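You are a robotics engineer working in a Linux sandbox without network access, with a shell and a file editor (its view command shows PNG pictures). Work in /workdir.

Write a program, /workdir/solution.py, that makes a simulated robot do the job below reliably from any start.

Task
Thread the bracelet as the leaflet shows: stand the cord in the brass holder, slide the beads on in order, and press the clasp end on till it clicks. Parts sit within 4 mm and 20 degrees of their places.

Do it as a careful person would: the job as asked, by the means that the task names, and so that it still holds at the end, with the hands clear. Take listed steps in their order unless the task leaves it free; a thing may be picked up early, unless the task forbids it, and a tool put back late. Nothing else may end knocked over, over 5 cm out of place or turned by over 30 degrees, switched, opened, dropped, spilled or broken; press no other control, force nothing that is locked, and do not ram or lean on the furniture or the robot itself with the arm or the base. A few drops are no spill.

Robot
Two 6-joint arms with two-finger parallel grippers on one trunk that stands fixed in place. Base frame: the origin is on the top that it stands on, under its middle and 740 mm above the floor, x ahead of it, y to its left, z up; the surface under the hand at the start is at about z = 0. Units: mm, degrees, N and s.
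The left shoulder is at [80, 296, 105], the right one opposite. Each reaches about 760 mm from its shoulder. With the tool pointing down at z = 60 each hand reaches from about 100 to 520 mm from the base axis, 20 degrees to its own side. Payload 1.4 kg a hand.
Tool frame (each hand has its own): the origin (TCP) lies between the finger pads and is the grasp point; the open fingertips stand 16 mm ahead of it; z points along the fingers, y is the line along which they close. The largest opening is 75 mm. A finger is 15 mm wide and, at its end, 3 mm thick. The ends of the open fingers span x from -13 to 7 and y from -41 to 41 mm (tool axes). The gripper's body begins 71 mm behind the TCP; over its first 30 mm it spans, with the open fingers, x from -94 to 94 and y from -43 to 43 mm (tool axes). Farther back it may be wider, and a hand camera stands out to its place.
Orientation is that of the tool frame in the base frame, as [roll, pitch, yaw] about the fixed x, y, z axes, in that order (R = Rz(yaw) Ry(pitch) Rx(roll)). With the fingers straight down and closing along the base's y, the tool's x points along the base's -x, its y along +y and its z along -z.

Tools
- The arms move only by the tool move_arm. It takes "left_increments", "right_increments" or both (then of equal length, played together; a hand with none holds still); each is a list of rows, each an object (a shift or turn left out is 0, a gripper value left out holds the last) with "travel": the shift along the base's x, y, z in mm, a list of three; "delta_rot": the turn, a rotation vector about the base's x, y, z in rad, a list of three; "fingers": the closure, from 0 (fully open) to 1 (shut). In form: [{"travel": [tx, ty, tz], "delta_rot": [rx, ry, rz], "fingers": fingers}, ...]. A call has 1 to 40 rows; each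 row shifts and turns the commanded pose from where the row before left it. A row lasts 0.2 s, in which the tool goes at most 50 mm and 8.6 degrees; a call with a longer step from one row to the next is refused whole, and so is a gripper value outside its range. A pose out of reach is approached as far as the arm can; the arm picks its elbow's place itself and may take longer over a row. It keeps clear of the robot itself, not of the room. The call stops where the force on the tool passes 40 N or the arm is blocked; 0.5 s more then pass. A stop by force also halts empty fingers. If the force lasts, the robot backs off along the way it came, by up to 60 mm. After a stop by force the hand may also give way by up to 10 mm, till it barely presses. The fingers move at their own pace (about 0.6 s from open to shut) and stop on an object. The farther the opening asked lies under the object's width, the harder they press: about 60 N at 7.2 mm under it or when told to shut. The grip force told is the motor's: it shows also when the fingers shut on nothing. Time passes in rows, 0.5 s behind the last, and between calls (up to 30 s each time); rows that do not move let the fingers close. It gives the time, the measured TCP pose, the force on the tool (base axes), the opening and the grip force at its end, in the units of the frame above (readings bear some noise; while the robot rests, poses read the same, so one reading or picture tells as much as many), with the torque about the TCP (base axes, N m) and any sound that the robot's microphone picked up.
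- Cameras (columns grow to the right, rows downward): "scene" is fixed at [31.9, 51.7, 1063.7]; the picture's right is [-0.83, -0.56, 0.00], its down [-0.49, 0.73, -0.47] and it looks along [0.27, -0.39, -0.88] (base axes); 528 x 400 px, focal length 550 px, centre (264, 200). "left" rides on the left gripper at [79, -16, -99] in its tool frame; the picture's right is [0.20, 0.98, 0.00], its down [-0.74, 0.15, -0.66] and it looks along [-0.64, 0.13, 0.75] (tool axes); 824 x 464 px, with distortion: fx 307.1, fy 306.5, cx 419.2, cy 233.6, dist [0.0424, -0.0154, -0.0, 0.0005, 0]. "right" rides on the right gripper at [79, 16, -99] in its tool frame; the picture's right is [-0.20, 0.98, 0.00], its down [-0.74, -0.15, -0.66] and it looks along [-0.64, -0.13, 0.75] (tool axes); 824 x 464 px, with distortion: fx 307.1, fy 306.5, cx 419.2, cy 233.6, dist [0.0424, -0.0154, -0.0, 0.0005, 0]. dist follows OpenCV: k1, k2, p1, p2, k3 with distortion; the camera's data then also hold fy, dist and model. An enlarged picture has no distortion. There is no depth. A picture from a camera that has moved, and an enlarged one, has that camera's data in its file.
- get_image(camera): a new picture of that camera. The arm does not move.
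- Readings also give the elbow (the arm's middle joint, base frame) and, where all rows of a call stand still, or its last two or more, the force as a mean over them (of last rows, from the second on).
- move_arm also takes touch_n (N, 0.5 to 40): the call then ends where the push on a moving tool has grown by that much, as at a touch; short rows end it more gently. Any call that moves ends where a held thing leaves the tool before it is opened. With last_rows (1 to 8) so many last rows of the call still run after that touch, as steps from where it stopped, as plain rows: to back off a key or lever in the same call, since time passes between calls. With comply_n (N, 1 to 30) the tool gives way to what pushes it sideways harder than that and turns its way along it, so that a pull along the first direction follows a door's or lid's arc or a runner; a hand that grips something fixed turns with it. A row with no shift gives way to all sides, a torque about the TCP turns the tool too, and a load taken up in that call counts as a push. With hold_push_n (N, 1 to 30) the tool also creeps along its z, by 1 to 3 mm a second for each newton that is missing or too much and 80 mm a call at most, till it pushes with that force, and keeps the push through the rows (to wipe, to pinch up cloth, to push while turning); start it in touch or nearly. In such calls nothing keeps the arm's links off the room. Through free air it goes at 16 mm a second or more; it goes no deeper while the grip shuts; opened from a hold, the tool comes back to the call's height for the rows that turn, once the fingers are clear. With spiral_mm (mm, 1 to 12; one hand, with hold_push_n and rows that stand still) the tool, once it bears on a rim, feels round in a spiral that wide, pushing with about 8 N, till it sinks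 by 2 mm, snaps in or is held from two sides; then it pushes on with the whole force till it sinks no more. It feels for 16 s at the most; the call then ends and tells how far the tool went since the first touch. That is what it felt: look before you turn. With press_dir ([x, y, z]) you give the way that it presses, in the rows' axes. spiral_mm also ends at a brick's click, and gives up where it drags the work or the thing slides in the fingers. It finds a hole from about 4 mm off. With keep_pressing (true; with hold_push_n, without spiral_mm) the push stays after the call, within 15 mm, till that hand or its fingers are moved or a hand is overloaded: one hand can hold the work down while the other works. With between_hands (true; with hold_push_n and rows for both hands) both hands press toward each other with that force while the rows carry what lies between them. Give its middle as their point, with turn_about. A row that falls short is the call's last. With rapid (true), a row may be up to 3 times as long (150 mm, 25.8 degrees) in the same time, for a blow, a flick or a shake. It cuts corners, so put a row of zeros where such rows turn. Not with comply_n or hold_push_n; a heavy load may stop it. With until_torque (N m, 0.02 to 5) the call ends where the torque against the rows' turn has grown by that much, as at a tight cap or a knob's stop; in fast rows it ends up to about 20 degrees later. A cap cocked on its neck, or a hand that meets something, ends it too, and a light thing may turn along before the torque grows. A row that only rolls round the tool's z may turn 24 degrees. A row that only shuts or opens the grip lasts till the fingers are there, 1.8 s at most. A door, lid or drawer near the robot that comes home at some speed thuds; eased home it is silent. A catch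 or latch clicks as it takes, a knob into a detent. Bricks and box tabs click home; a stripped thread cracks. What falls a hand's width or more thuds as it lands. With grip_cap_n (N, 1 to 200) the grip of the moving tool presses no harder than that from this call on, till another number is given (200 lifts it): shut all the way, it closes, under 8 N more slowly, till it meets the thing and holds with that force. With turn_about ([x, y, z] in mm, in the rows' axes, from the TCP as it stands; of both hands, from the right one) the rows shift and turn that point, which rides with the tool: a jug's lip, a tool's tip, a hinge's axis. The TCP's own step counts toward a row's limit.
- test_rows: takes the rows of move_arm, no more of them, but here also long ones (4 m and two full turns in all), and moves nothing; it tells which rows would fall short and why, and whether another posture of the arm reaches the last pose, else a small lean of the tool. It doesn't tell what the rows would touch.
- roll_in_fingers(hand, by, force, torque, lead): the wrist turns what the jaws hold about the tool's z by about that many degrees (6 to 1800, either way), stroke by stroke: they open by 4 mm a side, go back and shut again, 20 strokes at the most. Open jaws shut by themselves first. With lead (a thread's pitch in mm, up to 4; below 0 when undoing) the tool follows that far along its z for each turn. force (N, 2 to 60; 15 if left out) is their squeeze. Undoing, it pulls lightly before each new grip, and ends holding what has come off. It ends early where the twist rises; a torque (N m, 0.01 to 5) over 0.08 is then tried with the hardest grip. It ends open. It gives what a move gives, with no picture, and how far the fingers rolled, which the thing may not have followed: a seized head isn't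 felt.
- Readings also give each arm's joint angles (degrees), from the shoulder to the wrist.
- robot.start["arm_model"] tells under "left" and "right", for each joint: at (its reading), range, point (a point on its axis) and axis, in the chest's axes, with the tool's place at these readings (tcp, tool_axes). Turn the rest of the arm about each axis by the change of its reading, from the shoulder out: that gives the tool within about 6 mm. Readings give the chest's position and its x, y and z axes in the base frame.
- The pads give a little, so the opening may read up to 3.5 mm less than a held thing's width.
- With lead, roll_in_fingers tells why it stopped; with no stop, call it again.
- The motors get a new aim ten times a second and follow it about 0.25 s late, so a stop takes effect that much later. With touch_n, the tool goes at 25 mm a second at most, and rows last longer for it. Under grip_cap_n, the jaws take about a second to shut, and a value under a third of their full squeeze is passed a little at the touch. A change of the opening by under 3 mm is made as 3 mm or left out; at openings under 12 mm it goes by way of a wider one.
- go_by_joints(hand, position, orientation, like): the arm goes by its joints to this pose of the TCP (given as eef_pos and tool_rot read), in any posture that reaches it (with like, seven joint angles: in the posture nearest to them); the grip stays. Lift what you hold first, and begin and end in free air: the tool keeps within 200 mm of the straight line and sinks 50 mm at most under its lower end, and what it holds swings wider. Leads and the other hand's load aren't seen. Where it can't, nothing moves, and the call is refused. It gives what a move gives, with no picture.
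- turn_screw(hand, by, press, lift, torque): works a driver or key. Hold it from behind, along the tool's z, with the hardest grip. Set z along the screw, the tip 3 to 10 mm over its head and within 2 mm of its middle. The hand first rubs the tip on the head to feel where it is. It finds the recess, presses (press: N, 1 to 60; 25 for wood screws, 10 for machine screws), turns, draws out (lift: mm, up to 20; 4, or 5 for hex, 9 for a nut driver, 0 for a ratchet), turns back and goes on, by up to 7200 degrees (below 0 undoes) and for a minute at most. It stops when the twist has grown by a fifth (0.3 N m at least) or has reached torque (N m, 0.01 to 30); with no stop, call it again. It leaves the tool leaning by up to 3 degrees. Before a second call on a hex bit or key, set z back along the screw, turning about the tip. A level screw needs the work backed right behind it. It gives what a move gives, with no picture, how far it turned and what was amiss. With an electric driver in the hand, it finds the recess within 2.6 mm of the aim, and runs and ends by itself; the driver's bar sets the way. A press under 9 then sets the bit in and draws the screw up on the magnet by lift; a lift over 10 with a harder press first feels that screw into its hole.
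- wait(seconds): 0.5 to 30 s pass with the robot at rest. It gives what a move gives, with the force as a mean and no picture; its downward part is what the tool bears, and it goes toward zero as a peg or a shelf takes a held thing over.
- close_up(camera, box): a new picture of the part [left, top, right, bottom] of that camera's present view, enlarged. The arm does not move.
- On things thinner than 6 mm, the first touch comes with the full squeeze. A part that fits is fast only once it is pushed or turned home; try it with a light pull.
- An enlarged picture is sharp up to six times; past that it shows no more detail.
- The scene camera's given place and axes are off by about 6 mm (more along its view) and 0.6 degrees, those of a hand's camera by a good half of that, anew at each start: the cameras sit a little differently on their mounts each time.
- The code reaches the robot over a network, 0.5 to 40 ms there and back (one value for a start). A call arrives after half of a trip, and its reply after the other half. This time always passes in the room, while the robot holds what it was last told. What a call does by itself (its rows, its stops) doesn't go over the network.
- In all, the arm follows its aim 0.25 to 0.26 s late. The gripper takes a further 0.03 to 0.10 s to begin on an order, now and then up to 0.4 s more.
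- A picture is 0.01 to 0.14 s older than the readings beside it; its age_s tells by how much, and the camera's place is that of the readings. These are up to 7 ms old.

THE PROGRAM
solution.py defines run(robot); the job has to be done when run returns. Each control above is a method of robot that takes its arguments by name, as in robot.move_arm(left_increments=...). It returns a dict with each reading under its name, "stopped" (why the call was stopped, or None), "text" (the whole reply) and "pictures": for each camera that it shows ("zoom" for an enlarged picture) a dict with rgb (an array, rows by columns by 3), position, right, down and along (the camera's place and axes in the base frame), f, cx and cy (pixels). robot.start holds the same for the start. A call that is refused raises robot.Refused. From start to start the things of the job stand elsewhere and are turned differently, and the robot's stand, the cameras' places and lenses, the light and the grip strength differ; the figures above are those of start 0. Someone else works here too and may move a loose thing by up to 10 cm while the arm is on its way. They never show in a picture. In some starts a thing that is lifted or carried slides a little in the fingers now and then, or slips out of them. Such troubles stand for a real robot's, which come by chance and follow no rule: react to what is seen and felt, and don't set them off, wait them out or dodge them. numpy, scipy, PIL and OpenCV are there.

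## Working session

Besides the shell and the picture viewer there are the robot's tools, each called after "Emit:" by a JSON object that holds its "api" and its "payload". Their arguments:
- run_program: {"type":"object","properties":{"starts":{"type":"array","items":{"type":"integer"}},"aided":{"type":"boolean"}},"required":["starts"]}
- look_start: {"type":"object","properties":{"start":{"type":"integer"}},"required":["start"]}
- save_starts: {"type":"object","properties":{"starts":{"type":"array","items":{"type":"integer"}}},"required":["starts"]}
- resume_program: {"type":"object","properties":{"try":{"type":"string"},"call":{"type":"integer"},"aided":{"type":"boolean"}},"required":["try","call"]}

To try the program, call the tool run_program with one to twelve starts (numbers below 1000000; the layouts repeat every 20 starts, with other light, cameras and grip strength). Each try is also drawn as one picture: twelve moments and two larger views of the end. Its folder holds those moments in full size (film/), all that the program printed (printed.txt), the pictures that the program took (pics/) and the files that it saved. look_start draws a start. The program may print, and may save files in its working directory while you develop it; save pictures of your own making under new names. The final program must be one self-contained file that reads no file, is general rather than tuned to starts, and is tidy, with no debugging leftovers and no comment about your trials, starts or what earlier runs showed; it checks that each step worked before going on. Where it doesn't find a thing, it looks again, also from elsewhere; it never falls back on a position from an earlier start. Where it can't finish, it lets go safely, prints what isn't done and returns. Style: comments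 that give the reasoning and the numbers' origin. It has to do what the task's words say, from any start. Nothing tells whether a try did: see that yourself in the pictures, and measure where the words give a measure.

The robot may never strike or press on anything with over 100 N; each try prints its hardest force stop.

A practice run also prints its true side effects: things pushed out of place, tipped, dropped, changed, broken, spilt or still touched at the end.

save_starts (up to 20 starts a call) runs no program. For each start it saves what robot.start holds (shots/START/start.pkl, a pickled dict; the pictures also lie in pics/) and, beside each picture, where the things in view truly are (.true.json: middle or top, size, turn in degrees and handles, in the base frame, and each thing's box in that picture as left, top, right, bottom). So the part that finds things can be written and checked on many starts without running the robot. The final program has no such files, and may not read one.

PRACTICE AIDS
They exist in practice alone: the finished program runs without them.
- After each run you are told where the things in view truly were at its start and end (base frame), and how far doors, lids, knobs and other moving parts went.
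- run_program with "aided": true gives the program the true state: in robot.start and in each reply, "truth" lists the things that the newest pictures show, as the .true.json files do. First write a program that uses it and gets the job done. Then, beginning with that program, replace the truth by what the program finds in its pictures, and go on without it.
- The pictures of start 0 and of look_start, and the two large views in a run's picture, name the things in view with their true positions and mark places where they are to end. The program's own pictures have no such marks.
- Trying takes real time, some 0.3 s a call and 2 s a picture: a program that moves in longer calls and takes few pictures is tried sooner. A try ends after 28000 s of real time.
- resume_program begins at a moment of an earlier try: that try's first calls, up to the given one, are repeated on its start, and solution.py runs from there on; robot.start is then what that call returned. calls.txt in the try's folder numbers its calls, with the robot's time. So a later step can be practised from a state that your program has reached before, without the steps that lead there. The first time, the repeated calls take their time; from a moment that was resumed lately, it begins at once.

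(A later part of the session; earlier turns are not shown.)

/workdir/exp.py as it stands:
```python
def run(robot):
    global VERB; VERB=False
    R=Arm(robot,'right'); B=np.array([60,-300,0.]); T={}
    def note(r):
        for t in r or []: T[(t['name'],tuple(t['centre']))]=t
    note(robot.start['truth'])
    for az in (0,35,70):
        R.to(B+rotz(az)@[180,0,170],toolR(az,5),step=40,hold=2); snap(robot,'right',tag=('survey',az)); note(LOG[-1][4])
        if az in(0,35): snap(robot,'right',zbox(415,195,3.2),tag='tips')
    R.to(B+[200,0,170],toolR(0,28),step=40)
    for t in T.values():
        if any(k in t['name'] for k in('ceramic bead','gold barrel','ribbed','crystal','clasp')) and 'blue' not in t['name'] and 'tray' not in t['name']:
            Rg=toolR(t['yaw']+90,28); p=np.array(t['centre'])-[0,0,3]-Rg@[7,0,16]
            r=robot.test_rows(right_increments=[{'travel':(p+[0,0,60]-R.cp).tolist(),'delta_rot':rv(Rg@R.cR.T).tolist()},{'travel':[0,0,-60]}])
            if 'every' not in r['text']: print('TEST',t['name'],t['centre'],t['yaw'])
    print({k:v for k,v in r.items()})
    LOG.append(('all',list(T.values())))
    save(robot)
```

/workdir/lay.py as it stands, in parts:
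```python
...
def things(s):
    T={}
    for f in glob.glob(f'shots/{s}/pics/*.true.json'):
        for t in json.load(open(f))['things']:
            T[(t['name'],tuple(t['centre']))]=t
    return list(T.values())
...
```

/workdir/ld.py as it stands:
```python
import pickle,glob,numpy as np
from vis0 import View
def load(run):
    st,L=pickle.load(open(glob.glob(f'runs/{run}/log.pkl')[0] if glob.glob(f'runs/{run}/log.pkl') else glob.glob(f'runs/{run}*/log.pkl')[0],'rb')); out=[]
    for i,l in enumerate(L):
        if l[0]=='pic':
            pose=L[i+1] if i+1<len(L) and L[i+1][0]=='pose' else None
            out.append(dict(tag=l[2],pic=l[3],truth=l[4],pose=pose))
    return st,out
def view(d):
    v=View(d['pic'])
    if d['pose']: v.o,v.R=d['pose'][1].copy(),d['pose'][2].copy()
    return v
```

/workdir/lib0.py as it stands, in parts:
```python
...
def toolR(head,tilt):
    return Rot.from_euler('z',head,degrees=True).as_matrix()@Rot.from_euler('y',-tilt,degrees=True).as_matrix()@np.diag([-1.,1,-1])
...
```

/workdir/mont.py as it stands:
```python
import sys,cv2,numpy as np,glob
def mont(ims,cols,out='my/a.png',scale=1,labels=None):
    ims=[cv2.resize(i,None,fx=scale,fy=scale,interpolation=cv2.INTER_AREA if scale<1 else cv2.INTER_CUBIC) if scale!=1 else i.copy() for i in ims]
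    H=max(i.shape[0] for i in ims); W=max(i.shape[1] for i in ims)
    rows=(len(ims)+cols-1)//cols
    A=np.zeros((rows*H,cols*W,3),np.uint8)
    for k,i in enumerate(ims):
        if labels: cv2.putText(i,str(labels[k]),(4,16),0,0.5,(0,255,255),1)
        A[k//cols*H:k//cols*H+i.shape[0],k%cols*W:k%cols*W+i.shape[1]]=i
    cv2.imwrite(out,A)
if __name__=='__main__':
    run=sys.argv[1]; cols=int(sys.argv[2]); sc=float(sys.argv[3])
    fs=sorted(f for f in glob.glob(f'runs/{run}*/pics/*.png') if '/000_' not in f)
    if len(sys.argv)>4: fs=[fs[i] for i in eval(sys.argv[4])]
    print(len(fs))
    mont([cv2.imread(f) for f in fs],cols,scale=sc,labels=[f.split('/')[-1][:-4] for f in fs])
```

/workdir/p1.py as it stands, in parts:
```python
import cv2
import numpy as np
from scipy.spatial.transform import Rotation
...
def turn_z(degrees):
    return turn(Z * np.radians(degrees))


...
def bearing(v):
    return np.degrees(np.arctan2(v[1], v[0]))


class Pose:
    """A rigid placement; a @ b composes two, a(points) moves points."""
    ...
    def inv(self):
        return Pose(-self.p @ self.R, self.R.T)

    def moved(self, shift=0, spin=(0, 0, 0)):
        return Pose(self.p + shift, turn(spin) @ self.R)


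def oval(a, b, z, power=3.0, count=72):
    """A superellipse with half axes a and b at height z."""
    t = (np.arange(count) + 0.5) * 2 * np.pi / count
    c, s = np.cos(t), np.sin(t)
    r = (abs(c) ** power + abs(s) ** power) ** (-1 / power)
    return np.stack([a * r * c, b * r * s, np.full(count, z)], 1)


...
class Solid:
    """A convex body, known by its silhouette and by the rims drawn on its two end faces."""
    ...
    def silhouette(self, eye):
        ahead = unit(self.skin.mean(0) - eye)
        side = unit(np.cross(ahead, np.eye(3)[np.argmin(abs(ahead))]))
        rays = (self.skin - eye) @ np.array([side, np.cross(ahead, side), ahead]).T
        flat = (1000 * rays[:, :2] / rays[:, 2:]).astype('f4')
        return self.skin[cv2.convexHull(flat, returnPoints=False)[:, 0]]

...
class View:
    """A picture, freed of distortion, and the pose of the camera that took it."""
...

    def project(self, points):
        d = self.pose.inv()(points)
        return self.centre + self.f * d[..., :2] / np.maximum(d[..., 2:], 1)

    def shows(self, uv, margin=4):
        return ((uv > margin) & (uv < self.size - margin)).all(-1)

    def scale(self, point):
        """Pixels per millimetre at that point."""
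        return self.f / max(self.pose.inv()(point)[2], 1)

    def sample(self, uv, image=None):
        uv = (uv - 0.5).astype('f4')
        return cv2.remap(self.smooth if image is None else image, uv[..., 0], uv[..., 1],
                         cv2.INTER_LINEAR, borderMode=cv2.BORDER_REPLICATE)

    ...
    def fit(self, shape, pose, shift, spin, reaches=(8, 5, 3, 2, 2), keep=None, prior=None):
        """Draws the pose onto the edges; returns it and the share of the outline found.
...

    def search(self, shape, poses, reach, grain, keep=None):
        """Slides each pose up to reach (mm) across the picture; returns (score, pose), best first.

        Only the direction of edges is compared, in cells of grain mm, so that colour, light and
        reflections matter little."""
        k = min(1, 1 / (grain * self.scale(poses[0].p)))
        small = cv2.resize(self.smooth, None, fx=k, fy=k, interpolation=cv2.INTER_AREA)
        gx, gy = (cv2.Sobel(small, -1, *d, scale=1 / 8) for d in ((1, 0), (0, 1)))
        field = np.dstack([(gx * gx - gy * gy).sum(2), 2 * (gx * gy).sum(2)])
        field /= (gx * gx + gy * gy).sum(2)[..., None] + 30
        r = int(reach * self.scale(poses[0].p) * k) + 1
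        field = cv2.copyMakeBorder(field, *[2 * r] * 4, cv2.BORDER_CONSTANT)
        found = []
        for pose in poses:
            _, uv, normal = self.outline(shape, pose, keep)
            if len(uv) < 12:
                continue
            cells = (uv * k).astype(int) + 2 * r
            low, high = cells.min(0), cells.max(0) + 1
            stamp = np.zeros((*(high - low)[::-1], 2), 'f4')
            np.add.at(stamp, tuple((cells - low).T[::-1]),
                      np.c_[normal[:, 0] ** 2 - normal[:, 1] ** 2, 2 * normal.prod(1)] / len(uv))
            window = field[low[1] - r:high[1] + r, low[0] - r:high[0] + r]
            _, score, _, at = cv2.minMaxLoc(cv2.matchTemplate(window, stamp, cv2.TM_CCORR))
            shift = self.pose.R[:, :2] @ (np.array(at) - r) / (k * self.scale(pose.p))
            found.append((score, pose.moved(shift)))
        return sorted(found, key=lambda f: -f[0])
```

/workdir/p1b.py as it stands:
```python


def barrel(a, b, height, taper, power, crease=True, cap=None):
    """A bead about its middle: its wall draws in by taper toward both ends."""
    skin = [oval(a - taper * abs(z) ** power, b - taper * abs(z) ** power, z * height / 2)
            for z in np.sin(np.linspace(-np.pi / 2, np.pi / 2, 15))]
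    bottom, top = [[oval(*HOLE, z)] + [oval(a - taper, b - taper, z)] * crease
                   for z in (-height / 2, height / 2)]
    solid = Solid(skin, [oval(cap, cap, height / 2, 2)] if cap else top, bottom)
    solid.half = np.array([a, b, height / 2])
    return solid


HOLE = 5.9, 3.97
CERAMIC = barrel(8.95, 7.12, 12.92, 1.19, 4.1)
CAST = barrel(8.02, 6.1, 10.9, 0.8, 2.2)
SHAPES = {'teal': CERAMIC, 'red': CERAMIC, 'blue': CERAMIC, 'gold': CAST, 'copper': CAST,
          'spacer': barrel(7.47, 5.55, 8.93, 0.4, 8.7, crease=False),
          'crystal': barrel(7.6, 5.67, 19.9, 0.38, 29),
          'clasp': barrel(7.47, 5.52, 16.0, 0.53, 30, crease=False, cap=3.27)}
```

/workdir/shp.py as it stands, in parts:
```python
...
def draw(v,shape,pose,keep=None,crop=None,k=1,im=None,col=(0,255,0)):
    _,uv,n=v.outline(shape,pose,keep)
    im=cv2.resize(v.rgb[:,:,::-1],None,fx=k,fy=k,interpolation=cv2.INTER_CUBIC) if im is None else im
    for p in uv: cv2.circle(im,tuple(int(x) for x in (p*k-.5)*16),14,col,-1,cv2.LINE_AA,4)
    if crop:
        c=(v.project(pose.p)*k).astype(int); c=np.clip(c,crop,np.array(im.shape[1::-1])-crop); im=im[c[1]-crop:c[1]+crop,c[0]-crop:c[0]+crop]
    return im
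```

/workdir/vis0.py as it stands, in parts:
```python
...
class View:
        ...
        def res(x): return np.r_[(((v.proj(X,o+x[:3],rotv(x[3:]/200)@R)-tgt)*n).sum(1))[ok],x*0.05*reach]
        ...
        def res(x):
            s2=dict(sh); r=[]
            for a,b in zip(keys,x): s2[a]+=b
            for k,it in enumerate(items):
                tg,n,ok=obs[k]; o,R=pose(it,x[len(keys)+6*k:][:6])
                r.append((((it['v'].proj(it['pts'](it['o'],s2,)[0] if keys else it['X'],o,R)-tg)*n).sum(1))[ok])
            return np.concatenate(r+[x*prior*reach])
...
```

```bash
cd /workdir; python - <<'E'
s=open('p1.py').read()
s=s.replace("import cv2\n","import copy\n\nimport cv2\n")
s=s.replace('''    def project(self, points):''','''    def woody(self):
        """The same view with red less blue for its picture: wood and brass alone stand out."""
        view = copy.copy(self)
        red, blue = self.smooth[..., :1], self.smooth[..., 2:]
        view.smooth = (250 * (red - blue) / (red + blue + 40)).repeat(3, 2)
        return view

    def overhead(self, centre, half, grain):
        """The view as if its camera were turned straight down: a level shift then only shifts
        the picture. It covers half (mm) to each side of centre, at grain mm a pixel."""
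        view = copy.copy(self)
        view.pose = Pose(self.pose.p, np.diag([1, -1, -1]))
        view.f, view.size = (self.pose.p - centre)[2] / grain, np.full(2, int(2 * half / grain))
        view.centre = view.size / 2 + (self.pose.p - centre)[:2] * [1, -1] / grain
        steps = (np.arange(view.size[0]) + 0.5 - view.size[0] / 2) * grain
        uv = self.project(centre + steps[None, :, None] * X - steps[:, None, None] * Y)
        blur = 0.4 * grain * self.scale(centre)
        view.smooth = self.sample(uv, cv2.GaussianBlur(self.smooth, (0, 0), min(blur, 3)))
        view.smooth[~self.shows(uv, 1)] = np.nan
        return view

    def project(self, points):''')
old=s[s.index("    def search("):]
new='''    def search(self, shape, poses, reach, keep=None):
        """Slides each pose up to reach (mm) across the picture; returns (score, pose), best first.

        Only the direction of edges is compared, so that colour, light and reflections matter
        little."""
        gx, gy = (cv2.Sobel(self.smooth, -1, *d, scale=1 / 8) for d in ((1, 0), (0, 1)))
        field = np.dstack([(gx * gx - gy * gy).sum(2), 2 * (gx * gy).sum(2)])
        field = np.nan_to_num(field / ((gx * gx + gy * gy).sum(2)[..., None] + 30))
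        r = int(reach * self.scale(poses[0].p)) + 1
        field = cv2.copyMakeBorder(field, *[r] * 4, cv2.BORDER_CONSTANT)
        found = []
        for pose in poses:
            _, uv, normal = self.outline(shape, pose, keep)
            if len(uv) < 12:
                continue
            cells = uv.astype(int) + r
            low, high = cells.min(0), cells.max(0) + 1
            stamp = np.zeros((*(high - low)[::-1], 2), 'f4')
            np.add.at(stamp, tuple((cells - low).T[::-1]),
                      np.c_[normal[:, 0] ** 2 - normal[:, 1] ** 2, 2 * normal.prod(1)] / len(uv))
            window = field[low[1] - r:high[1] + r, low[0] - r:high[0] + r]
            _, score, _, at = cv2.minMaxLoc(cv2.matchTemplate(window, stamp, cv2.TM_CCORR))
            shift = self.pose.R[:, :2] @ (np.array(at) - r) / self.scale(pose.p)
            found.append((score, pose.moved(shift)))
        return sorted(found, key=lambda f: -f[0])

    def coarse(self, point, grain):
        """The view shrunk to grain mm a pixel at that point."""
        view, k = copy.copy(self), min(1, 1 / (grain * self.scale(point)))
        view.smooth = cv2.resize(self.smooth, None, fx=k, fy=k, interpolation=cv2.INTER_AREA)
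        view.f, view.centre, view.size = self.f * k, self.centre * k, np.array(view.smooth.shape[1::-1])
        return view
'''
s=s.replace(old,new)
open('p1.py','w').write(s)
E
cat > p1c.py <<'E'


def slab(half_x, half_y, low, high, radius, crease=False, step=2.5):
    """A box with rounded edges; with crease, the rim of its top shows all round."""
    ball = np.vstack([oval(np.cos(t), np.cos(t), np.sin(t), 2, 16)
                      for t in np.linspace(-1.5, 1.5, 7)]) * radius
    square = np.array([(1, 1, 0), (-1, 1, 0), (-1, -1, 0), (1, -1, 0)])
    inner = square * [half_x - radius, half_y - radius, 0]
    skin = [corner + z * Z + ball for corner in inner for z in (low + radius, high - radius)]
    rim = inner + 0.7 * radius * square + (high - 0.3 * radius) * Z
    return Solid(skin, [rim] * crease, step=step)


class Group:
    """Several shapes in one frame."""

    def __init__(self, *parts):
        self.parts = parts

    def outline(self, eye):
        return tuple(map(np.vstack, zip(*[part.outline(eye) for part in self.parts])))


class Felt:
    """The felt of a tray, as far as it shows: up to a wall's foot, or up to the rim that hides it."""

    def outline(self, eye):
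        half, points, along = (71.3, 52.4), [], []
        for axis, out, run in ((0, X, Y), (0, -X, Y), (1, Y, X), (1, -Y, X)):
            edge = half[axis] * out + 4 * Z
            if eye @ out > half[axis]:
                edge = edge + 0.35 * out + 8.7 * Z
            steps = np.arange(8 - half[1 - axis], half[1 - axis] - 8, 2.5)
            points += [edge + s * run for s in steps]
            along += [run] * len(steps)
        return np.array(points), np.array(along)


TRAY = Group(slab(78, 59.1, 2, 13.9, 2.55), Felt())
HOLDER = Group(slab(55, 35, 0, 8, 1.7), slab(20, 17, 7.5, 30, 0.5, crease=True, step=1.5))
BLOCK = slab(30, 30, 0, 22, 1.0)
E
cat > t12.py <<'E'
import time,sys,pickle
exec(open('p1.py').read()+open('p1b.py').read()+open('p1c.py').read())
from ld import load
from mont import mont
np.set_printoptions(precision=2,suppress=True,linewidth=200)
def landmarks(view, shape, span):
    wood=view.woody(); top=wood.overhead(np.array([320,-200,10.]),480,3); out=[]
    for x in (190,330,470):
        for y in range(-500,201,140):
            f=top.search(shape,[Pose((x,y,0),turn_z(a)) for a in range(-90-span//2,-90+span//2,7)],75)
            if f and f[0][0]>.2: out.append(f[0])
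    out.sort(key=lambda f:-f[0]); res=[]
    for sc,p in out[:5]:
        if any(np.linalg.norm(p.p-q.p)<40 for _,q,_,_ in res): continue
        q,sh=wood.fit(shape,p,8,5,(8,6,4,3,2,2)); res.append((sc,p,q,sh))
    return res
for s in eval(sys.argv[1]):
    run=f'01{1+s//10}_start{s}'; st,D=load(run); T=pickle.load(open(f'runs/{run}/log.pkl','rb'))[1][-1][1]
    tr=[t for t in T if 'tray' in t['name']]; cd=[t for t in T if 'bracelet cord' in t['name']]
    print('start',s,[(t['centre'][:2],t['yaw']) for t in tr+cd])
    for tag,pic in [('sc',st['pictures']['scene'])]+[(d['tag'][1],d['pic']) for d in D if d['tag']!='tips' and d['tag'][1]>=0]:
        v=View(pic); t0=time.time(); line=f' {tag:>3}'
        for n,sh,span,tt in(('T',TRAY,182,tr),('H',HOLDER,70,[]),('B',BLOCK,91,cd)):
            line+=' |'+n
            for sc,p,q,share in landmarks(v,sh,span)[:3 if n=='T' else 2]:
                e=min([q.p[:2]-t['centre'][:2] for t in tt],key=np.linalg.norm) if tt else q.p[:2]
                line+=f' {sc:.2f}/{share:.2f}'+(f'({e[0]:.0f},{e[1]:.0f},{q.p[2]:.0f};{np.degrees(np.arccos(q.R[2,2])):.1f})' if share>.4 else '')
        print(line)
print(time.time()-t0)
E
python t12.py "range(0,6)"
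```

```text
start 0 [([207.0, -460.0], -122.0), ([272.0, -248.0], -104.0), ([440.0, -250.0], -92.0)]
  sc |T 0.93/0.99(1,9,3;3.3) 0.64/0.79(2,10,2;2.8) 0.34/0.39 |H 0.82/0.90(383,-395,-10;1.3) 0.37/0.49(450,-223,-1;7.3) |B 0.86/0.99(5,6,-6;2.5) 0.71/0.84(-67,-152,11;1.3)
   0 |T 0.85/0.88(1,2,3;1.5) 0.65/0.96(-13,8,3;1.0) |H 0.42/0.66(373,-406,-5;1.9) 0.36/0.42(189,-490,-1;4.0) |B 0.77/1.00(0,-8,-0;2.9) 0.71/0.60(-72,-131,-8;9.6)
  35 |T 0.85/0.89(-10,-3,3;1.6) 0.38/0.28 |H 0.76/0.92(363,-412,-7;1.6) 0.35/0.46(275,-272,-3;2.2) |B 0.67/0.78(-80,-177,-9;2.3) 0.55/0.70(-1,-15,-9;2.6)
  70 |T 0.49/0.96(-19,-14,8;3.4) 0.29/0.45(89,473,6;2.7) 0.24/0.09 |H 0.28/0.40(281,-223,2;5.1) 0.25/0.37 |B 0.48/0.56(-163,22,-3;1.6) 0.46/0.96(-17,-24,-1;3.0)
start 1 [([212.0, -274.0], -55.0), ([230.0, -32.0], -104.0), ([453.0, -25.0], -99.0)]
  sc |T 0.74/0.80(0,2,-1;2.1) 0.72/0.80(2,4,-2;2.3) 0.36/0.30 |H 0.67/0.92(383,-196,-8;3.1) 0.35/0.66(231,-252,7;5.2) |B 0.70/1.00(3,5,-2;4.6) 0.63/0.97(-81,-185,-1;11.6)
   0 |T 0.49/0.82(-5,1,3;5.0) 0.33/0.92(2,-9,11;3.5) 0.32/0.31 |H 0.48/0.58(378,-208,-4;2.7) 0.36/0.46(237,-273,3;4.8) |B 0.85/0.98(12,-9,-8;1.3) 0.53/0.58(-76,-162,-12;8.7)
  35 |T 0.69/0.72(4,-4,1;0.6) 0.49/0.84(-9,-3,4;2.5) 0.29/0.30 |H 0.49/0.63(376,-211,-4;2.2) 0.39/0.38 |B 0.85/0.97(11,-11,-5;1.4) 0.56/0.59(-80,-163,-8;10.0)
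  70 |T 0.72/0.75(2,-8,3;1.2) 0.32/0.41(149,212,1;2.5) 0.28/0.94(-42,-1,13;0.7) |H 0.77/0.83(374,-215,-4;1.9) 0.33/0.28 |B 0.62/0.75(6,-17,-1;1.5) 0.50/0.59(-252,-45,8;2.2)
start 2 [([482.0, -96.0], -95.0)]
  sc |T 0.89/0.82(352,-413,3;4.6) 0.88/0.89(270,-73,-2;3.4) 0.38/0.44(403,242,4;8.0) |H 0.57/0.67(386,-190,-7;3.8) 0.39/0.43(495,-106,1;4.3) |B 0.86/0.97(9,11,-4;2.1) 0.80/0.79(-104,-76,11;2.2)
   0 |T 0.69/0.81(341,-421,-7;3.4) 0.47/0.96(245,-86,2;5.1) 0.31/0.27 |H 0.62/0.69(369,-197,-13;4.6) 0.33/0.21 |B 0.59/0.85(-14,4,-15;3.8) 0.52/0.56(-125,-88,-5;9.1)
  35 |T 0.78/0.81(256,-89,-7;3.0) 0.72/0.92(347,-425,-1;3.0) 0.32/0.26 |H 0.58/0.66(377,-203,-12;4.0) 0.44/0.45(361,-436,-3;3.8) |B 0.68/0.97(-7,-1,-15;4.5) 0.57/0.58(-117,-89,-5;5.9)
  70 |T 0.80/0.82(265,-89,-5;2.4) 0.35/0.36 0.33/0.28 |H 0.74/0.87(389,-204,-11;3.1) 0.35/0.46(264,-105,-0;6.5) |B 0.73/0.94(1,-2,-9;2.7) 0.55/0.59(-209,-30,-5;4.6)
start 3 [([378.0, -75.0], -85.0)]
  sc |T 0.87/1.00(252,-65,3;0.5) 0.85/0.96(314,-429,0;0.7) 0.31/0.38 |H 0.83/0.85(392,-229,-3;1.6) 0.38/0.55(265,-101,1;10.2) |B 0.84/1.00(14,-26,-1;0.9) 0.76/0.83(10,-167,-2;8.9)
   0 |T 0.88/0.81(301,-396,2;1.2) 0.32/0.92(213,-55,15;2.3) 0.31/0.23 |H 0.56/0.61(366,-192,-4;2.9) 0.42/0.42(367,-78,-5;4.0) |B 0.85/0.96(-18,10,-5;1.4) 0.54/0.67(-61,-284,2;2.6)
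  35 |T 0.77/0.65(229,-45,2;1.0) 0.75/0.90(311,-395,2;0.3) 0.30/0.20 |H 0.69/0.69(379,-190,-6;2.0) 0.44/0.43(378,-78,-4;2.7) |B 0.82/0.98(-8,11,-3;1.7) 0.57/0.62(-73,-347,4;4.4)
  70 |T 0.82/0.75(235,-39,3;1.0) 0.28/0.27 |H 0.73/0.87(384,-185,-2;1.9) 0.38/0.37 |B 0.48/0.56(-157,65,1;1.7) 0.48/0.64(5,7,-5;5.0)
start 4 [([462.0, 2.0], -100.0)]
  sc |T 0.89/0.91(306,57,1;3.5) 0.86/0.79(235,-239,1;4.8) 0.38/0.32 |H 0.83/0.81(374,-106,-4;5.4) 0.33/0.58(459,-17,1;6.9) |B 0.80/0.97(-8,-6,4;6.8) 0.61/0.91(-95,-125,7;2.9)
   0 |T 0.83/0.78(304,59,-7;2.2) 0.72/0.78(238,-240,-2;2.1) 0.32/0.21 |H 0.63/0.65(379,-96,-15;1.2) 0.47/0.45(320,58,-4;3.2) |B 0.63/0.64(-93,-96,-8;6.9) 0.63/0.83(-7,-3,-9;4.3)
  35 |T 0.72/0.80(243,-239,-2;2.3) 0.48/0.52(302,49,1;3.2) 0.31/0.37 |H 0.63/0.77(387,-95,-17;2.0) 0.46/0.53(316,49,5;5.4) |B 0.76/0.96(3,2,-12;3.6) 0.71/0.79(-79,-83,-18;3.9)
  70 |T 0.45/0.95(246,-237,1;1.7) 0.40/0.40 0.30/0.27 |H 0.72/0.91(388,-96,-9;2.8) 0.36/0.35 |B 0.79/0.98(8,5,-9;1.7) 0.70/0.73(-83,-87,-4;2.4)
start 5 [([473.0, -137.0], -107.0)]
  sc |T 0.93/0.99(239,-35,-4;1.4) 0.80/0.90(217,-280,-3;0.9) |H 0.75/0.84(384,-190,-8;2.1) 0.44/0.61(193,-305,-0;2.8) |B 0.81/0.99(6,13,-5;2.7) 0.70/0.58(-252,-111,4;7.2)
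   0 |T 0.50/0.84(206,-292,-2;6.8) 0.43/0.35 0.31/0.92(235,-54,6;6.3) |H 0.55/0.69(374,-206,-16;5.7) 0.51/0.75(545,-325,-0;4.6) |B 0.56/0.77(74,-165,-0;2.4) 0.50/0.54(-113,-58,-4;11.1)
  35 |T 0.60/0.63(235,-70,-8;4.5) 0.47/0.93(202,-309,2;4.0) 0.30/0.45(550,-88,-5;7.2) |H 0.56/0.74(372,-222,-16;5.3) 0.36/0.56(239,-322,1;7.1) |B 0.54/0.63(-269,40,11;2.5) 0.53/0.70(76,-182,2;6.0)
  70 |T 0.66/0.64(241,-74,-2;4.4) 0.30/0.41(332,225,-0;2.0) 0.27/0.30 |H 0.73/0.84(380,-235,-10;4.3) 0.32/0.44(255,-96,7;3.3) |B 0.69/0.96(1,-39,-12;4.2) 0.50/0.54(-258,35,-8;3.8)
1.6901631355285645
```

```bash
cd /workdir; cat > t13.py <<'E'
import sys; sys.argv=['',"[]"]
src=open('t12.py').read(); exec(src[:src.index('for s in eval')])
from lay import things
from lib0 import toolR
L={}
for s in range(20):
    run=f'01{1+s//10}_start{s}'; st,D=load(run); T=pickle.load(open(f'runs/{run}/log.pkl','rb'))[1][-1][1]
    T=list({(t['name'],tuple(t['centre'][:2])):t for t in T+things(s)}.values())
    v=View(st['pictures']['scene']); H=max(landmarks(v,HOLDER,70),key=lambda r:r[0]+r[3])[2]
    B=[t for t in T if any(k in t['name'] for k in('ceramic bead','gold barrel','ribbed','crystal','clasp')) and 'blue' not in t['name'] and 'tray' not in t['name']]
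    cd=[t for t in T if 'bracelet cord' in t['name']][0]
    L[s]=dict(H=H.p,T=T,B=B,cord=cd)
    worst=[];near=[]
    for t in B:
        P=Pose(t['centre'],toolR(t['yaw']+90,28)); pts=P([[x,y,z] for x,y,z in[(105,45,-100),(105,-15,-100),(0,45,-167),(0,-45,-167),(-94,43,-71),(-94,-43,-71)]])
        worst.append(pts[:,1].min()-H.p[1]); 
        c=P.inv()(np.c_[np.tile(H.p[:2],(30,1)),np.linspace(30,210,30)])
        d=np.linalg.norm(np.maximum(0,np.maximum([-94,-45,-200]-c,c-[105,45,-65])),axis=1).min(); near.append(d)
    print(s,len(B),'H',H.p[:2].round(),'r',np.hypot(*(H.p[:2]-[60,-300])).round(),'cord',cd['centre'][:2],'rightmost bead',round(min(t['centre'][1] for t in B)-H.p[1]),'hand',round(min(worst)),'cordclear',round(min(near)),'rmin',round(min(np.hypot(t['centre'][0]-60,t['centre'][1]+300) for t in B)),'relhead',[round(f(t['yaw']+90-bearing(np.array(t['centre'])-[60,-300,0]) for t in B)) for f in(min,max)])
pickle.dump(L,open('my/L.pkl','wb'))
ims=[]
for s in (0,2,4,6,9,12):
    st,D=load(f'01{1+s//10}_start{s}'); v=View(st['pictures']['scene']); H=L[s]['H']
    o=v.overhead(np.array([300,H[1]-150,0.]),300,1.5); im=np.nan_to_num(o.smooth).astype('u1')[:,:,::-1].copy()
    for dy in(-300,-350,-400): y=int(o.project(np.array([300,H[1]+dy,0.]))[1]); cv2.line(im,(0,y),(60,y),(0,0,255),1); cv2.line(im,(340,y),(400,y),(0,0,255),1)
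    ims.append(im)
mont(ims,3,labels=(0,2,4,6,9,12))
E
python t13.py
```

```text
0 10 H [ 383. -395.] r 336.0 cord [440.0, -250.0] rightmost bead -115 hand -169 cordclear 71 rmin 180 relhead [-61, 42]
1 9 H [ 383. -196.] r 339.0 cord [453.0, -25.0] rightmost bead -127 hand -221 cordclear 104 rmin 160 relhead [-97, 52]
2 10 H [ 386. -190.] r 344.0 cord [482.0, -96.0] rightmost bead -280 hand -349 cordclear 63 rmin 263 relhead [-51, 53]
3 10 H [ 392. -229.] r 340.0 cord [378.0, -75.0] rightmost bead -221 hand -268 cordclear 103 rmin 241 relhead [-90, 30]
4 10 H [ 374. -106.] r 369.0 cord [462.0, 2.0] rightmost bead -179 hand -232 cordclear 72 rmin 141 relhead [-88, -18]
5 10 H [ 384. -190.] r 342.0 cord [473.0, -137.0] rightmost bead -155 hand -247 cordclear 104 rmin 116 relhead [-96, 56]
6 10 H [276. -93.] r 299.0 cord [301.0, 87.0] rightmost bead -206 hand -266 cordclear 41 rmin 200 relhead [-88, 12]
7 10 H [ 377. -212.] r 329.0 cord [406.0, -61.0] rightmost bead -175 hand -230 cordclear 69 rmin 186 relhead [-67, 5]
8 10 H [ 376. -203.] r 331.0 cord [472.0, -121.0] rightmost bead -205 hand -252 cordclear 94 rmin 199 relhead [-79, 22]
9 10 H [279. -96.] r 300.0 cord [375.0, -128.0] rightmost bead -250 hand -300 cordclear 61 rmin 134 relhead [-87, 6]
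10 10 H [ 389. -205.] r 343.0 cord [450.0, -113.0] rightmost bead -244 hand -302 cordclear 62 rmin 181 relhead [-44, 41]
11 10 H [ 360. -202.] r 315.0 cord [415.0, -100.0] rightmost bead -112 hand -178 cordclear 42 rmin 159 relhead [-62, 21]
12 10 H [ 381. -114.] r 371.0 cord [388.0, 75.0] rightmost bead -136 hand -204 cordclear 39 rmin 197 relhead [-59, 9]
13 10 H [ 385. -187.] r 345.0 cord [433.0, -96.0] rightmost bead -227 hand -292 cordclear 92 rmin 154 relhead [-86, 46]
14 10 H [ 376. -198.] r 332.0 cord [394.0, -19.0] rightmost bead -257 hand -354 cordclear 95 rmin 225 relhead [-61, 80]
15 10 H [424. -93.] r 419.0 cord [430.0, -92.0] rightmost bead -380 hand -463 cordclear 117 rmin 209 relhead [-50, 61]
16 10 H [ 288. -101.] r 302.0 cord [356.0, 22.0] rightmost bead -243 hand -319 cordclear 99 rmin 244 relhead [-76, 38]
17 10 H [ 370. -188.] r 330.0 cord [440.0, -63.0] rightmost bead -241 hand -298 cordclear 54 rmin 232 relhead [-43, 35]
18 10 H [ 390. -216.] r 340.0 cord [366.0, -81.0] rightmost bead -129 hand -197 cordclear 76 rmin 165 relhead [-73, 33]
19 10 H [ 310. -139.] r 297.0 cord [351.0, -11.0] rightmost bead -269 hand -363 cordclear 66 rmin 144 relhead [-81, 73]
```

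View /workdir/my/a.png

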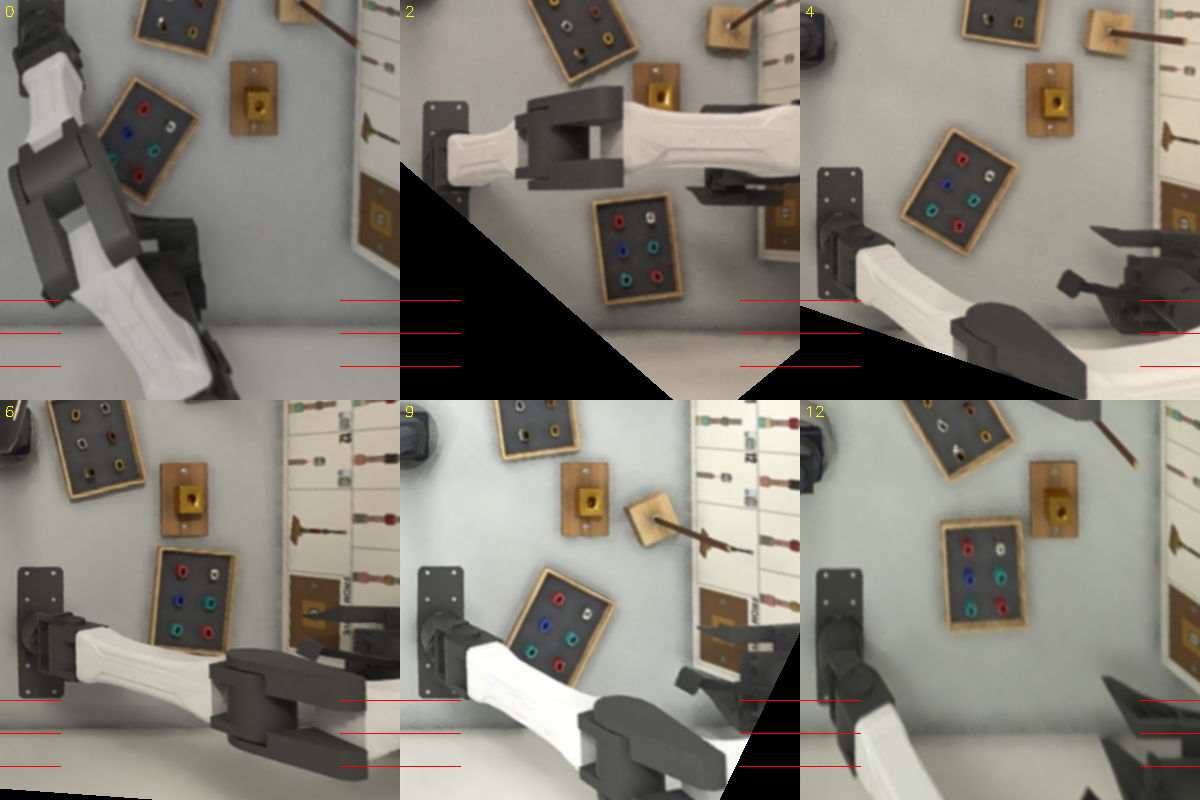

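```bash
cd /workdir
cat > t14.py <<'E'
import sys,pickle,time
exec(open('p1.py').read()+open('p1b.py').read()+open('p1c.py').read())
from ld import load
from mont import mont
np.set_printoptions(precision=2,suppress=True,linewidth=200)
NAME={'teal':'teal','red ceramic':'red','blue ceramic':'blue','gold barrel':'gold','copper':'copper','ribbed':'spacer','crystal':'crystal','clasp':'clasp'}
def colour(view,shape,pose):
    uv=view.project(pose(shape.silhouette(pose.inv()(view.pose.p))*0.85))
    m=np.zeros(view.smooth.shape[:2],'u1'); cv2.fillConvexPoly(m,uv.astype('i4'),1)
    return view.smooth[m>0].mean(0)
rows=[];ims=[];labs=[]
for s in range(int(sys.argv[1]),int(sys.argv[2])):
    run=f'01{1+s//10}_start{s}'; st,D=load(run)
    px=np.vstack([d['pic']['rgb'].reshape(-1,3) for d in D if d['tag']!='tips']).astype('f4'); px=px[(px.sum(1)>250)&(px.max(1)<250)]
    wb=np.median(px/px.mean(1,keepdims=True),0)
    for d in D:
        if d['tag']!='tips': continue
        v=View(d['pic']); c=v.pose.p+v.pose.R[:,2]*(10-v.pose.p[2])/v.pose.R[2,2]
        t0=time.time(); top=v.overhead(c,190,0.5); cand=[]
        for x in np.arange(-140,141,36):
            for y in np.arange(-140,141,36):
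                p=c+[x,y,0]
                if not v.shows(v.project(p),10): continue
                sub=v.overhead(p,45,0.5)
                for k in('teal','gold','spacer','crystal','clasp'):
                    sh=SHAPES[k]; f=sub.search(sh,[Pose((p[0],p[1],4+sh.half[2]),turn_z(a)) for a in range(0,180,15)],20)
                    cand.append((f[0][0],k,f[0][1]))
        cand.sort(key=lambda f:-f[0]); seen=[]
        for sc,k,p in cand:
            if sc<.4 or any(np.linalg.norm(p.p-q.p)<14 for q in seen): continue
            seen.append(p); res={}
            for s2,k2,p2 in cand:
                if k2 not in res and np.linalg.norm(p2.p-p.p)<12:
                    q,share=v.fit(SHAPES[k2],p2,(5,5,4),(2,2,10),(4,3,2,2)); res[k2]=(s2,share,q)
            kb=max(res,key=lambda k:res[k][0]+res[k][1]); col=colour(v,SHAPES[kb],res[kb][2])/wb
            uv=v.project(p.p); tt=[t for t in d['truth'] if 'box' in t and t['size'][0]<19 and t['size'][2]<25 and np.hypot((t['box'][0]+t['box'][2])/2-uv[0],(t['box'][1]+t['box'][3])/2-uv[1])<25]
            name=[b for a,b in NAME.items() if tt and a in tt[0]['name']]
            rows.append((s,name[0] if name else '-',kb,{k:r[:2] for k,r in res.items()},col,bool(v.shows(uv,35))))
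print(time.time()-t0)
pickle.dump(rows,open(f'my/rows{sys.argv[1]}.pkl','wb'))
E
export OMP_NUM_THREADS=1; python t14.py 0 10 & python t14.py 10 20; wait; cat > t15.py <<'E'
import pickle,numpy as np,colorsys
np.set_printoptions(precision=2,suppress=True,linewidth=200)
R=pickle.load(open('my/rows0.pkl','rb'))+pickle.load(open('my/rows10.pkl','rb'))
for n in('teal','red','blue','gold','copper','spacer','crystal','clasp','-'):
    r=[x for x in R if x[1]==n and x[5]]; hs=np.array([colorsys.rgb_to_hsv(*x[4]) for x in r]); hs[:,0]=(hs[:,0]*360+60)%360-60
    sc=np.array([x[3][x[2]] for x in r])
    print(n,len(r),{k:sum(x[2]==k for x in r) for k in set(x[2] for x in r)},'hue',np.percentile(hs[:,0],[0,50,100]),'sat',np.percentile(hs[:,1],[0,50,100]),'score',np.percentile(sc[:,0],[0,10,50,100]),'share',np.percentile(sc[:,1],[0,10,50,100]))
E
python t15.py
```

```text
3.9490773677825928
4.034044027328491Traceback (most recent call last):
  File "/workdir/t15.py", line 5, in <module>
    r=[x for x in R if x[1]==n and x[5]]; hs=np.array([colorsys.rgb_to_hsv(*x[4]) for x in r]); hs[:,0]=(hs[:,0]*360+60)%360-60
                                                                                                         ~~^^^^^
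IndexError: too many indices for array: array is 1-dimensional, but 2 were indexed
```

```bash
cd /workdir; python - <<'E'
from ld import load
st,D=load('011_start0'); d=[d for d in D if d['tag']=='tips'][0]; print(d['truth'][:3], d['pic'].keys())
import pickle; R=pickle.load(open('my/rows0.pkl','rb')); print(len(R),R[:3])
E
```

```text
[{'name': 'silver ribbed spacer', 'centre': [305.0, -212.0, 9.0], 'size': [15.0, 11.0, 9.0], 'yaw': -95.0, 'tilt': 0, 'foot_top_z': [4.0, 13.0]}, {'name': 'teal ceramic bead', 'centre': [164.0, -486.0, 11.0], 'size': [18.0, 14.0, 13.0], 'yaw': -133.0, 'tilt': 0, 'foot_top_z': [4.0, 17.0]}, {'name': 'gold barrel bead', 'centre': [260.0, -200.0, 10.0], 'size': [16.0, 12.0, 11.0], 'yaw': -124.0, 'tilt': 0, 'foot_top_z': [4.0, 15.0]}] dict_keys(['position', 'right', 'down', 'along', 'f', 'cx', 'cy', 'age_s', 'rgb'])
87 [(0, '-', 'teal', {'teal': (0.8825464248657227, np.float32(0.94670075)), 'gold': (0.7700260877609253, np.float32(0.41419983)), 'crystal': (0.7564451694488525, np.float32(0.48785347)), 'spacer': (0.7172334790229797, np.float32(0.43963888)), 'clasp': (0.6032485365867615, np.float32(0.57465905))}, array([29.4139  , 94.22037 , 95.875656], dtype=float32), True), (0, '-', 'teal', {'teal': (0.8704248666763306, np.float32(0.9870565)), 'gold': (0.742247998714447, np.float32(0.43828183)), 'spacer': (0.6895483136177063, np.float32(0.4519797)), 'crystal': (0.6886031031608582, np.float32(0.38796663)), 'clasp': (0.5942210555076599, np.float32(0.50335306))}, array([96.37296 , 32.760937, 33.966267], dtype=float32), True), (0, '-', 'clasp', {'clasp': (0.7498246431350708, np.float32(0.87419814)), 'gold': (0.6321203708648682, np.float32(0.52638936)), 'teal': (0.6017190217971802, np.float32(0.65753746)), 'crystal': (0.5922110080718994, np.float32(0.6820845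)), 'spacer': (0.5234031677246094, np.float32(0.49406654))}, array([110.752144, 109.207184, 107.80225 ], dtype=float32), True)]
```

```bash
cd /workdir; python - <<'E'
s=open('t14.py').read()
a=s.index("            uv=v.project(p.p); tt="); b=s.index("print(time.time()-t0)")
s=s[:a]+'''            uv=v.project(p.p); got.append((p.p,kb,{k:r[:2] for k,r in res.items()},col,bool(v.shows(uv,35)),res[kb][2]))
        TT=[(np.array(t['centre']),b) for t in pickle.load(open(f'runs/{run}/log.pkl','rb'))[1][-1][1]+things(s)+d['truth'] for a,b in NAME.items() if a in t['name'] and 'tray' not in t['name']]
        def agree(o): return sum(any(np.linalg.norm((g[0]-t-o)[:2])<9 and SHAPES[n] is SHAPES[g[1]] for t,n in TT) for g in got)-np.linalg.norm(o[:2])/60
        o=max([np.zeros(3)]+[g[0]-t for g in got for t,_ in TT if np.linalg.norm(g[0]-t)<50],key=agree)
        for g in got:
            name=[n for t,n in TT if np.linalg.norm((g[0]-t-o)[:2])<13]
            rows.append((s,name[0] if name else '-',*g[1:5],draw(v,SHAPES[g[1]],g[5],crop=50)))
'''+s[b:]
s=s.replace("seen=[]","seen=[]; got=[]").replace("from mont import mont","from mont import mont\nfrom lay import things\nfrom shp import draw")
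open('t14.py','w').write(s)
E
export OMP_NUM_THREADS=1; python t14.py 0 10 & python t14.py 10 20; wait; cat >> t15.py <<'E'
from mont import mont
r=[x for x in R if x[5] and x[1] in('spacer','clasp','crystal','gold','copper')]+sorted([x for x in R if x[1]=='-'],key=lambda x:-sum(x[3][x[2]]))[:30]
r.sort(key=lambda x:x[1]); mont([x[6] for x in r],18,labels=[f'{x[2][:4]} {sum(x[3][x[2]]):.2f}' for x in r])
E
python t15.py
```

```text
3.967715263366699
3.894373893737793
teal 13 {'teal': 12, 'spacer': 1} hue [179.54 181.37 181.97] sat [0.6  0.66 0.7 ] score [0.63 0.73 0.83 0.91] share [0.51 0.82 0.94 0.99]
red 16 {'teal': 16} hue [-1.55 -1.04 -0.51] sat [0.62 0.66 0.69] score [0.8  0.81 0.87 0.91] share [0.83 0.9  0.96 0.99]
blue 4 {'teal': 4} hue [231.25 231.56 231.9 ] sat [0.61 0.62 0.63] score [0.78 0.78 0.84 0.89] share [0.88 0.89 0.93 0.95]
gold 12 {'gold': 12} hue [40.49 41.19 42.2 ] sat [0.6  0.77 0.83] score [0.56 0.67 0.88 0.93] share [0.69 0.79 0.95 0.99]
copper 2 {'gold': 2} hue [19.84 20.39 20.95] sat [0.65 0.68 0.7 ] score [0.85 0.86 0.88 0.91] share [0.85 0.86 0.89 0.93]
spacer 8 {'spacer': 7, 'gold': 1} hue [28.95 37.31 40.56] sat [0.03 0.04 0.06] score [0.41 0.54 0.84 0.91] share [0.58 0.59 0.87 0.92]
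crystal 8 {'clasp': 2, 'spacer': 1, 'crystal': 4, 'gold': 1} hue [37.78 39.69 43.13] sat [0.26 0.32 0.59] score [0.65 0.66 0.71 0.79] share [0.79 0.79 0.9  0.94]
clasp 10 {'clasp': 10} hue [20.35 25.7  47.43] sat [0.01 0.04 0.07] score [0.45 0.65 0.78 0.83] share [0.76 0.86 0.92 0.96]
- 92 {'crystal': 10, 'gold': 20, 'teal': 11, 'clasp': 28, 'spacer': 23} hue [-58.39  33.45 255.37] sat [0.   0.41 0.91] score [0.36 0.4  0.46 0.88] share [0.28 0.36 0.44 0.97]
```

View /workdir/my/a.png

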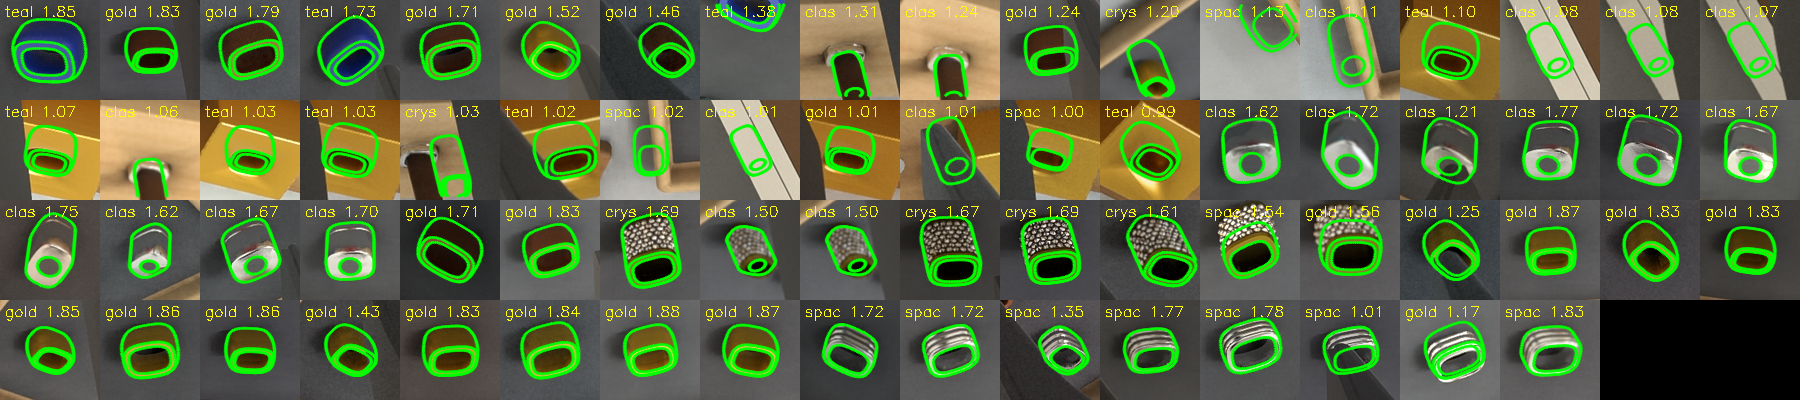

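```bash
cd /workdir
cat > t16.py <<'E'
import pickle
exec(open('p1.py').read())
from lib0 import toolR
L=pickle.load(open('my/L.pkl','rb'))
for s,l in L.items():
    H=l['H']; O=[t for t in l['T'] if not any(k in t['name'] for k in('ceramic','gold barrel','ribbed','crystal','clasp','tray','bracelet cord','copper')) and t['foot_top_z'][1]>30 and t['centre'][1]<H[1]+480]
    if s in(0,4,12): print([(t['name'],(np.array(t['centre'][:2])-H[:2]).round(),t['size'],t['yaw']) for t in O])
    w=[]
    for t in l['B']:
        P=Pose(t['centre'],toolR(t['yaw']+90,28)); pts=P([[x,y,z] for x,y,z in[(105,45,-100),(105,-15,-100),(-94,43,-71),(-94,-43,-71)]]); w.append(pts[:,1].max()-H[1])
    print(s,'hand left',round(max(w)),'cord',round(l['cord']['centre'][1]-H[1]),round(l['cord']['centre'][0]-H[0]),'things from',[round(t['centre'][1]-H[1]-(t['size'][0] if abs(t['yaw']+90)<45 else t['size'][1])/2) for t in O][:5])
E
python t16.py
```

```text
[]
0 hand left 310 cord 145 57 things from []
1 hand left 328 cord 171 70 things from [362, 364, 359, 348, -244]
2 hand left 221 cord 94 96 things from [356, 358, 353]
3 hand left 338 cord 154 -14 things from [395, 397, 381, 392]
[('oak spacer tube', array([ 51., 381.]), [18.0, 18.0, 80.0], -90.0), ('spring comb', array([ -7., 381.]), [14.0, 14.0, 101.0], -90.0), ('warp roller', array([-65., 381.]), [24.0, 24.0, 125.0], -90.0), ('oak parts rack', array([ -7., 381.]), [46.0, 170.0, 36.0], -90.0)]
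4 hand left 322 cord 108 88 things from [372, 374, 369, 358]
5 hand left 309 cord 53 89 things from [356, 358, 353]
6 hand left 190 cord 180 25 things from [359, 361, 345]
7 hand left 260 cord 151 29 things from [378, 380, 375, 364]
8 hand left 324 cord 82 96 things from [369, 371, 366, 355]
9 hand left 256 cord -32 96 things from [362, 364, 348]
10 hand left 155 cord 92 61 things from [371, 373, 368]
11 hand left 244 cord 102 55 things from [370, 368, 365]
[('oak spacer tube', array([ 44., 389.]), [18.0, 18.0, 80.0], -90.0), ('spring comb', array([-14., 389.]), [14.0, 14.0, 101.0], -90.0), ('warp roller', array([-72., 389.]), [24.0, 24.0, 125.0], -90.0), ('oak parts rack', array([-14., 389.]), [46.0, 170.0, 36.0], -90.0)]
12 hand left 254 cord 189 7 things from [380, 382, 377, 366]
13 hand left 304 cord 91 48 things from [355, 353, 350, 339]
14 hand left 248 cord 179 18 things from [366, 364, 361, 350]
15 hand left 107 cord 1 6 things from [259, 261, 343, 256]
16 hand left 286 cord 123 68 things from [367, 369, 353]
17 hand left 194 cord 125 70 things from [356, 354, 351, 340]
18 hand left 253 cord 135 -24 things from [382, 384, 368, 379]
19 hand left 230 cord 128 41 things from [355, 357, 341, 352]
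```

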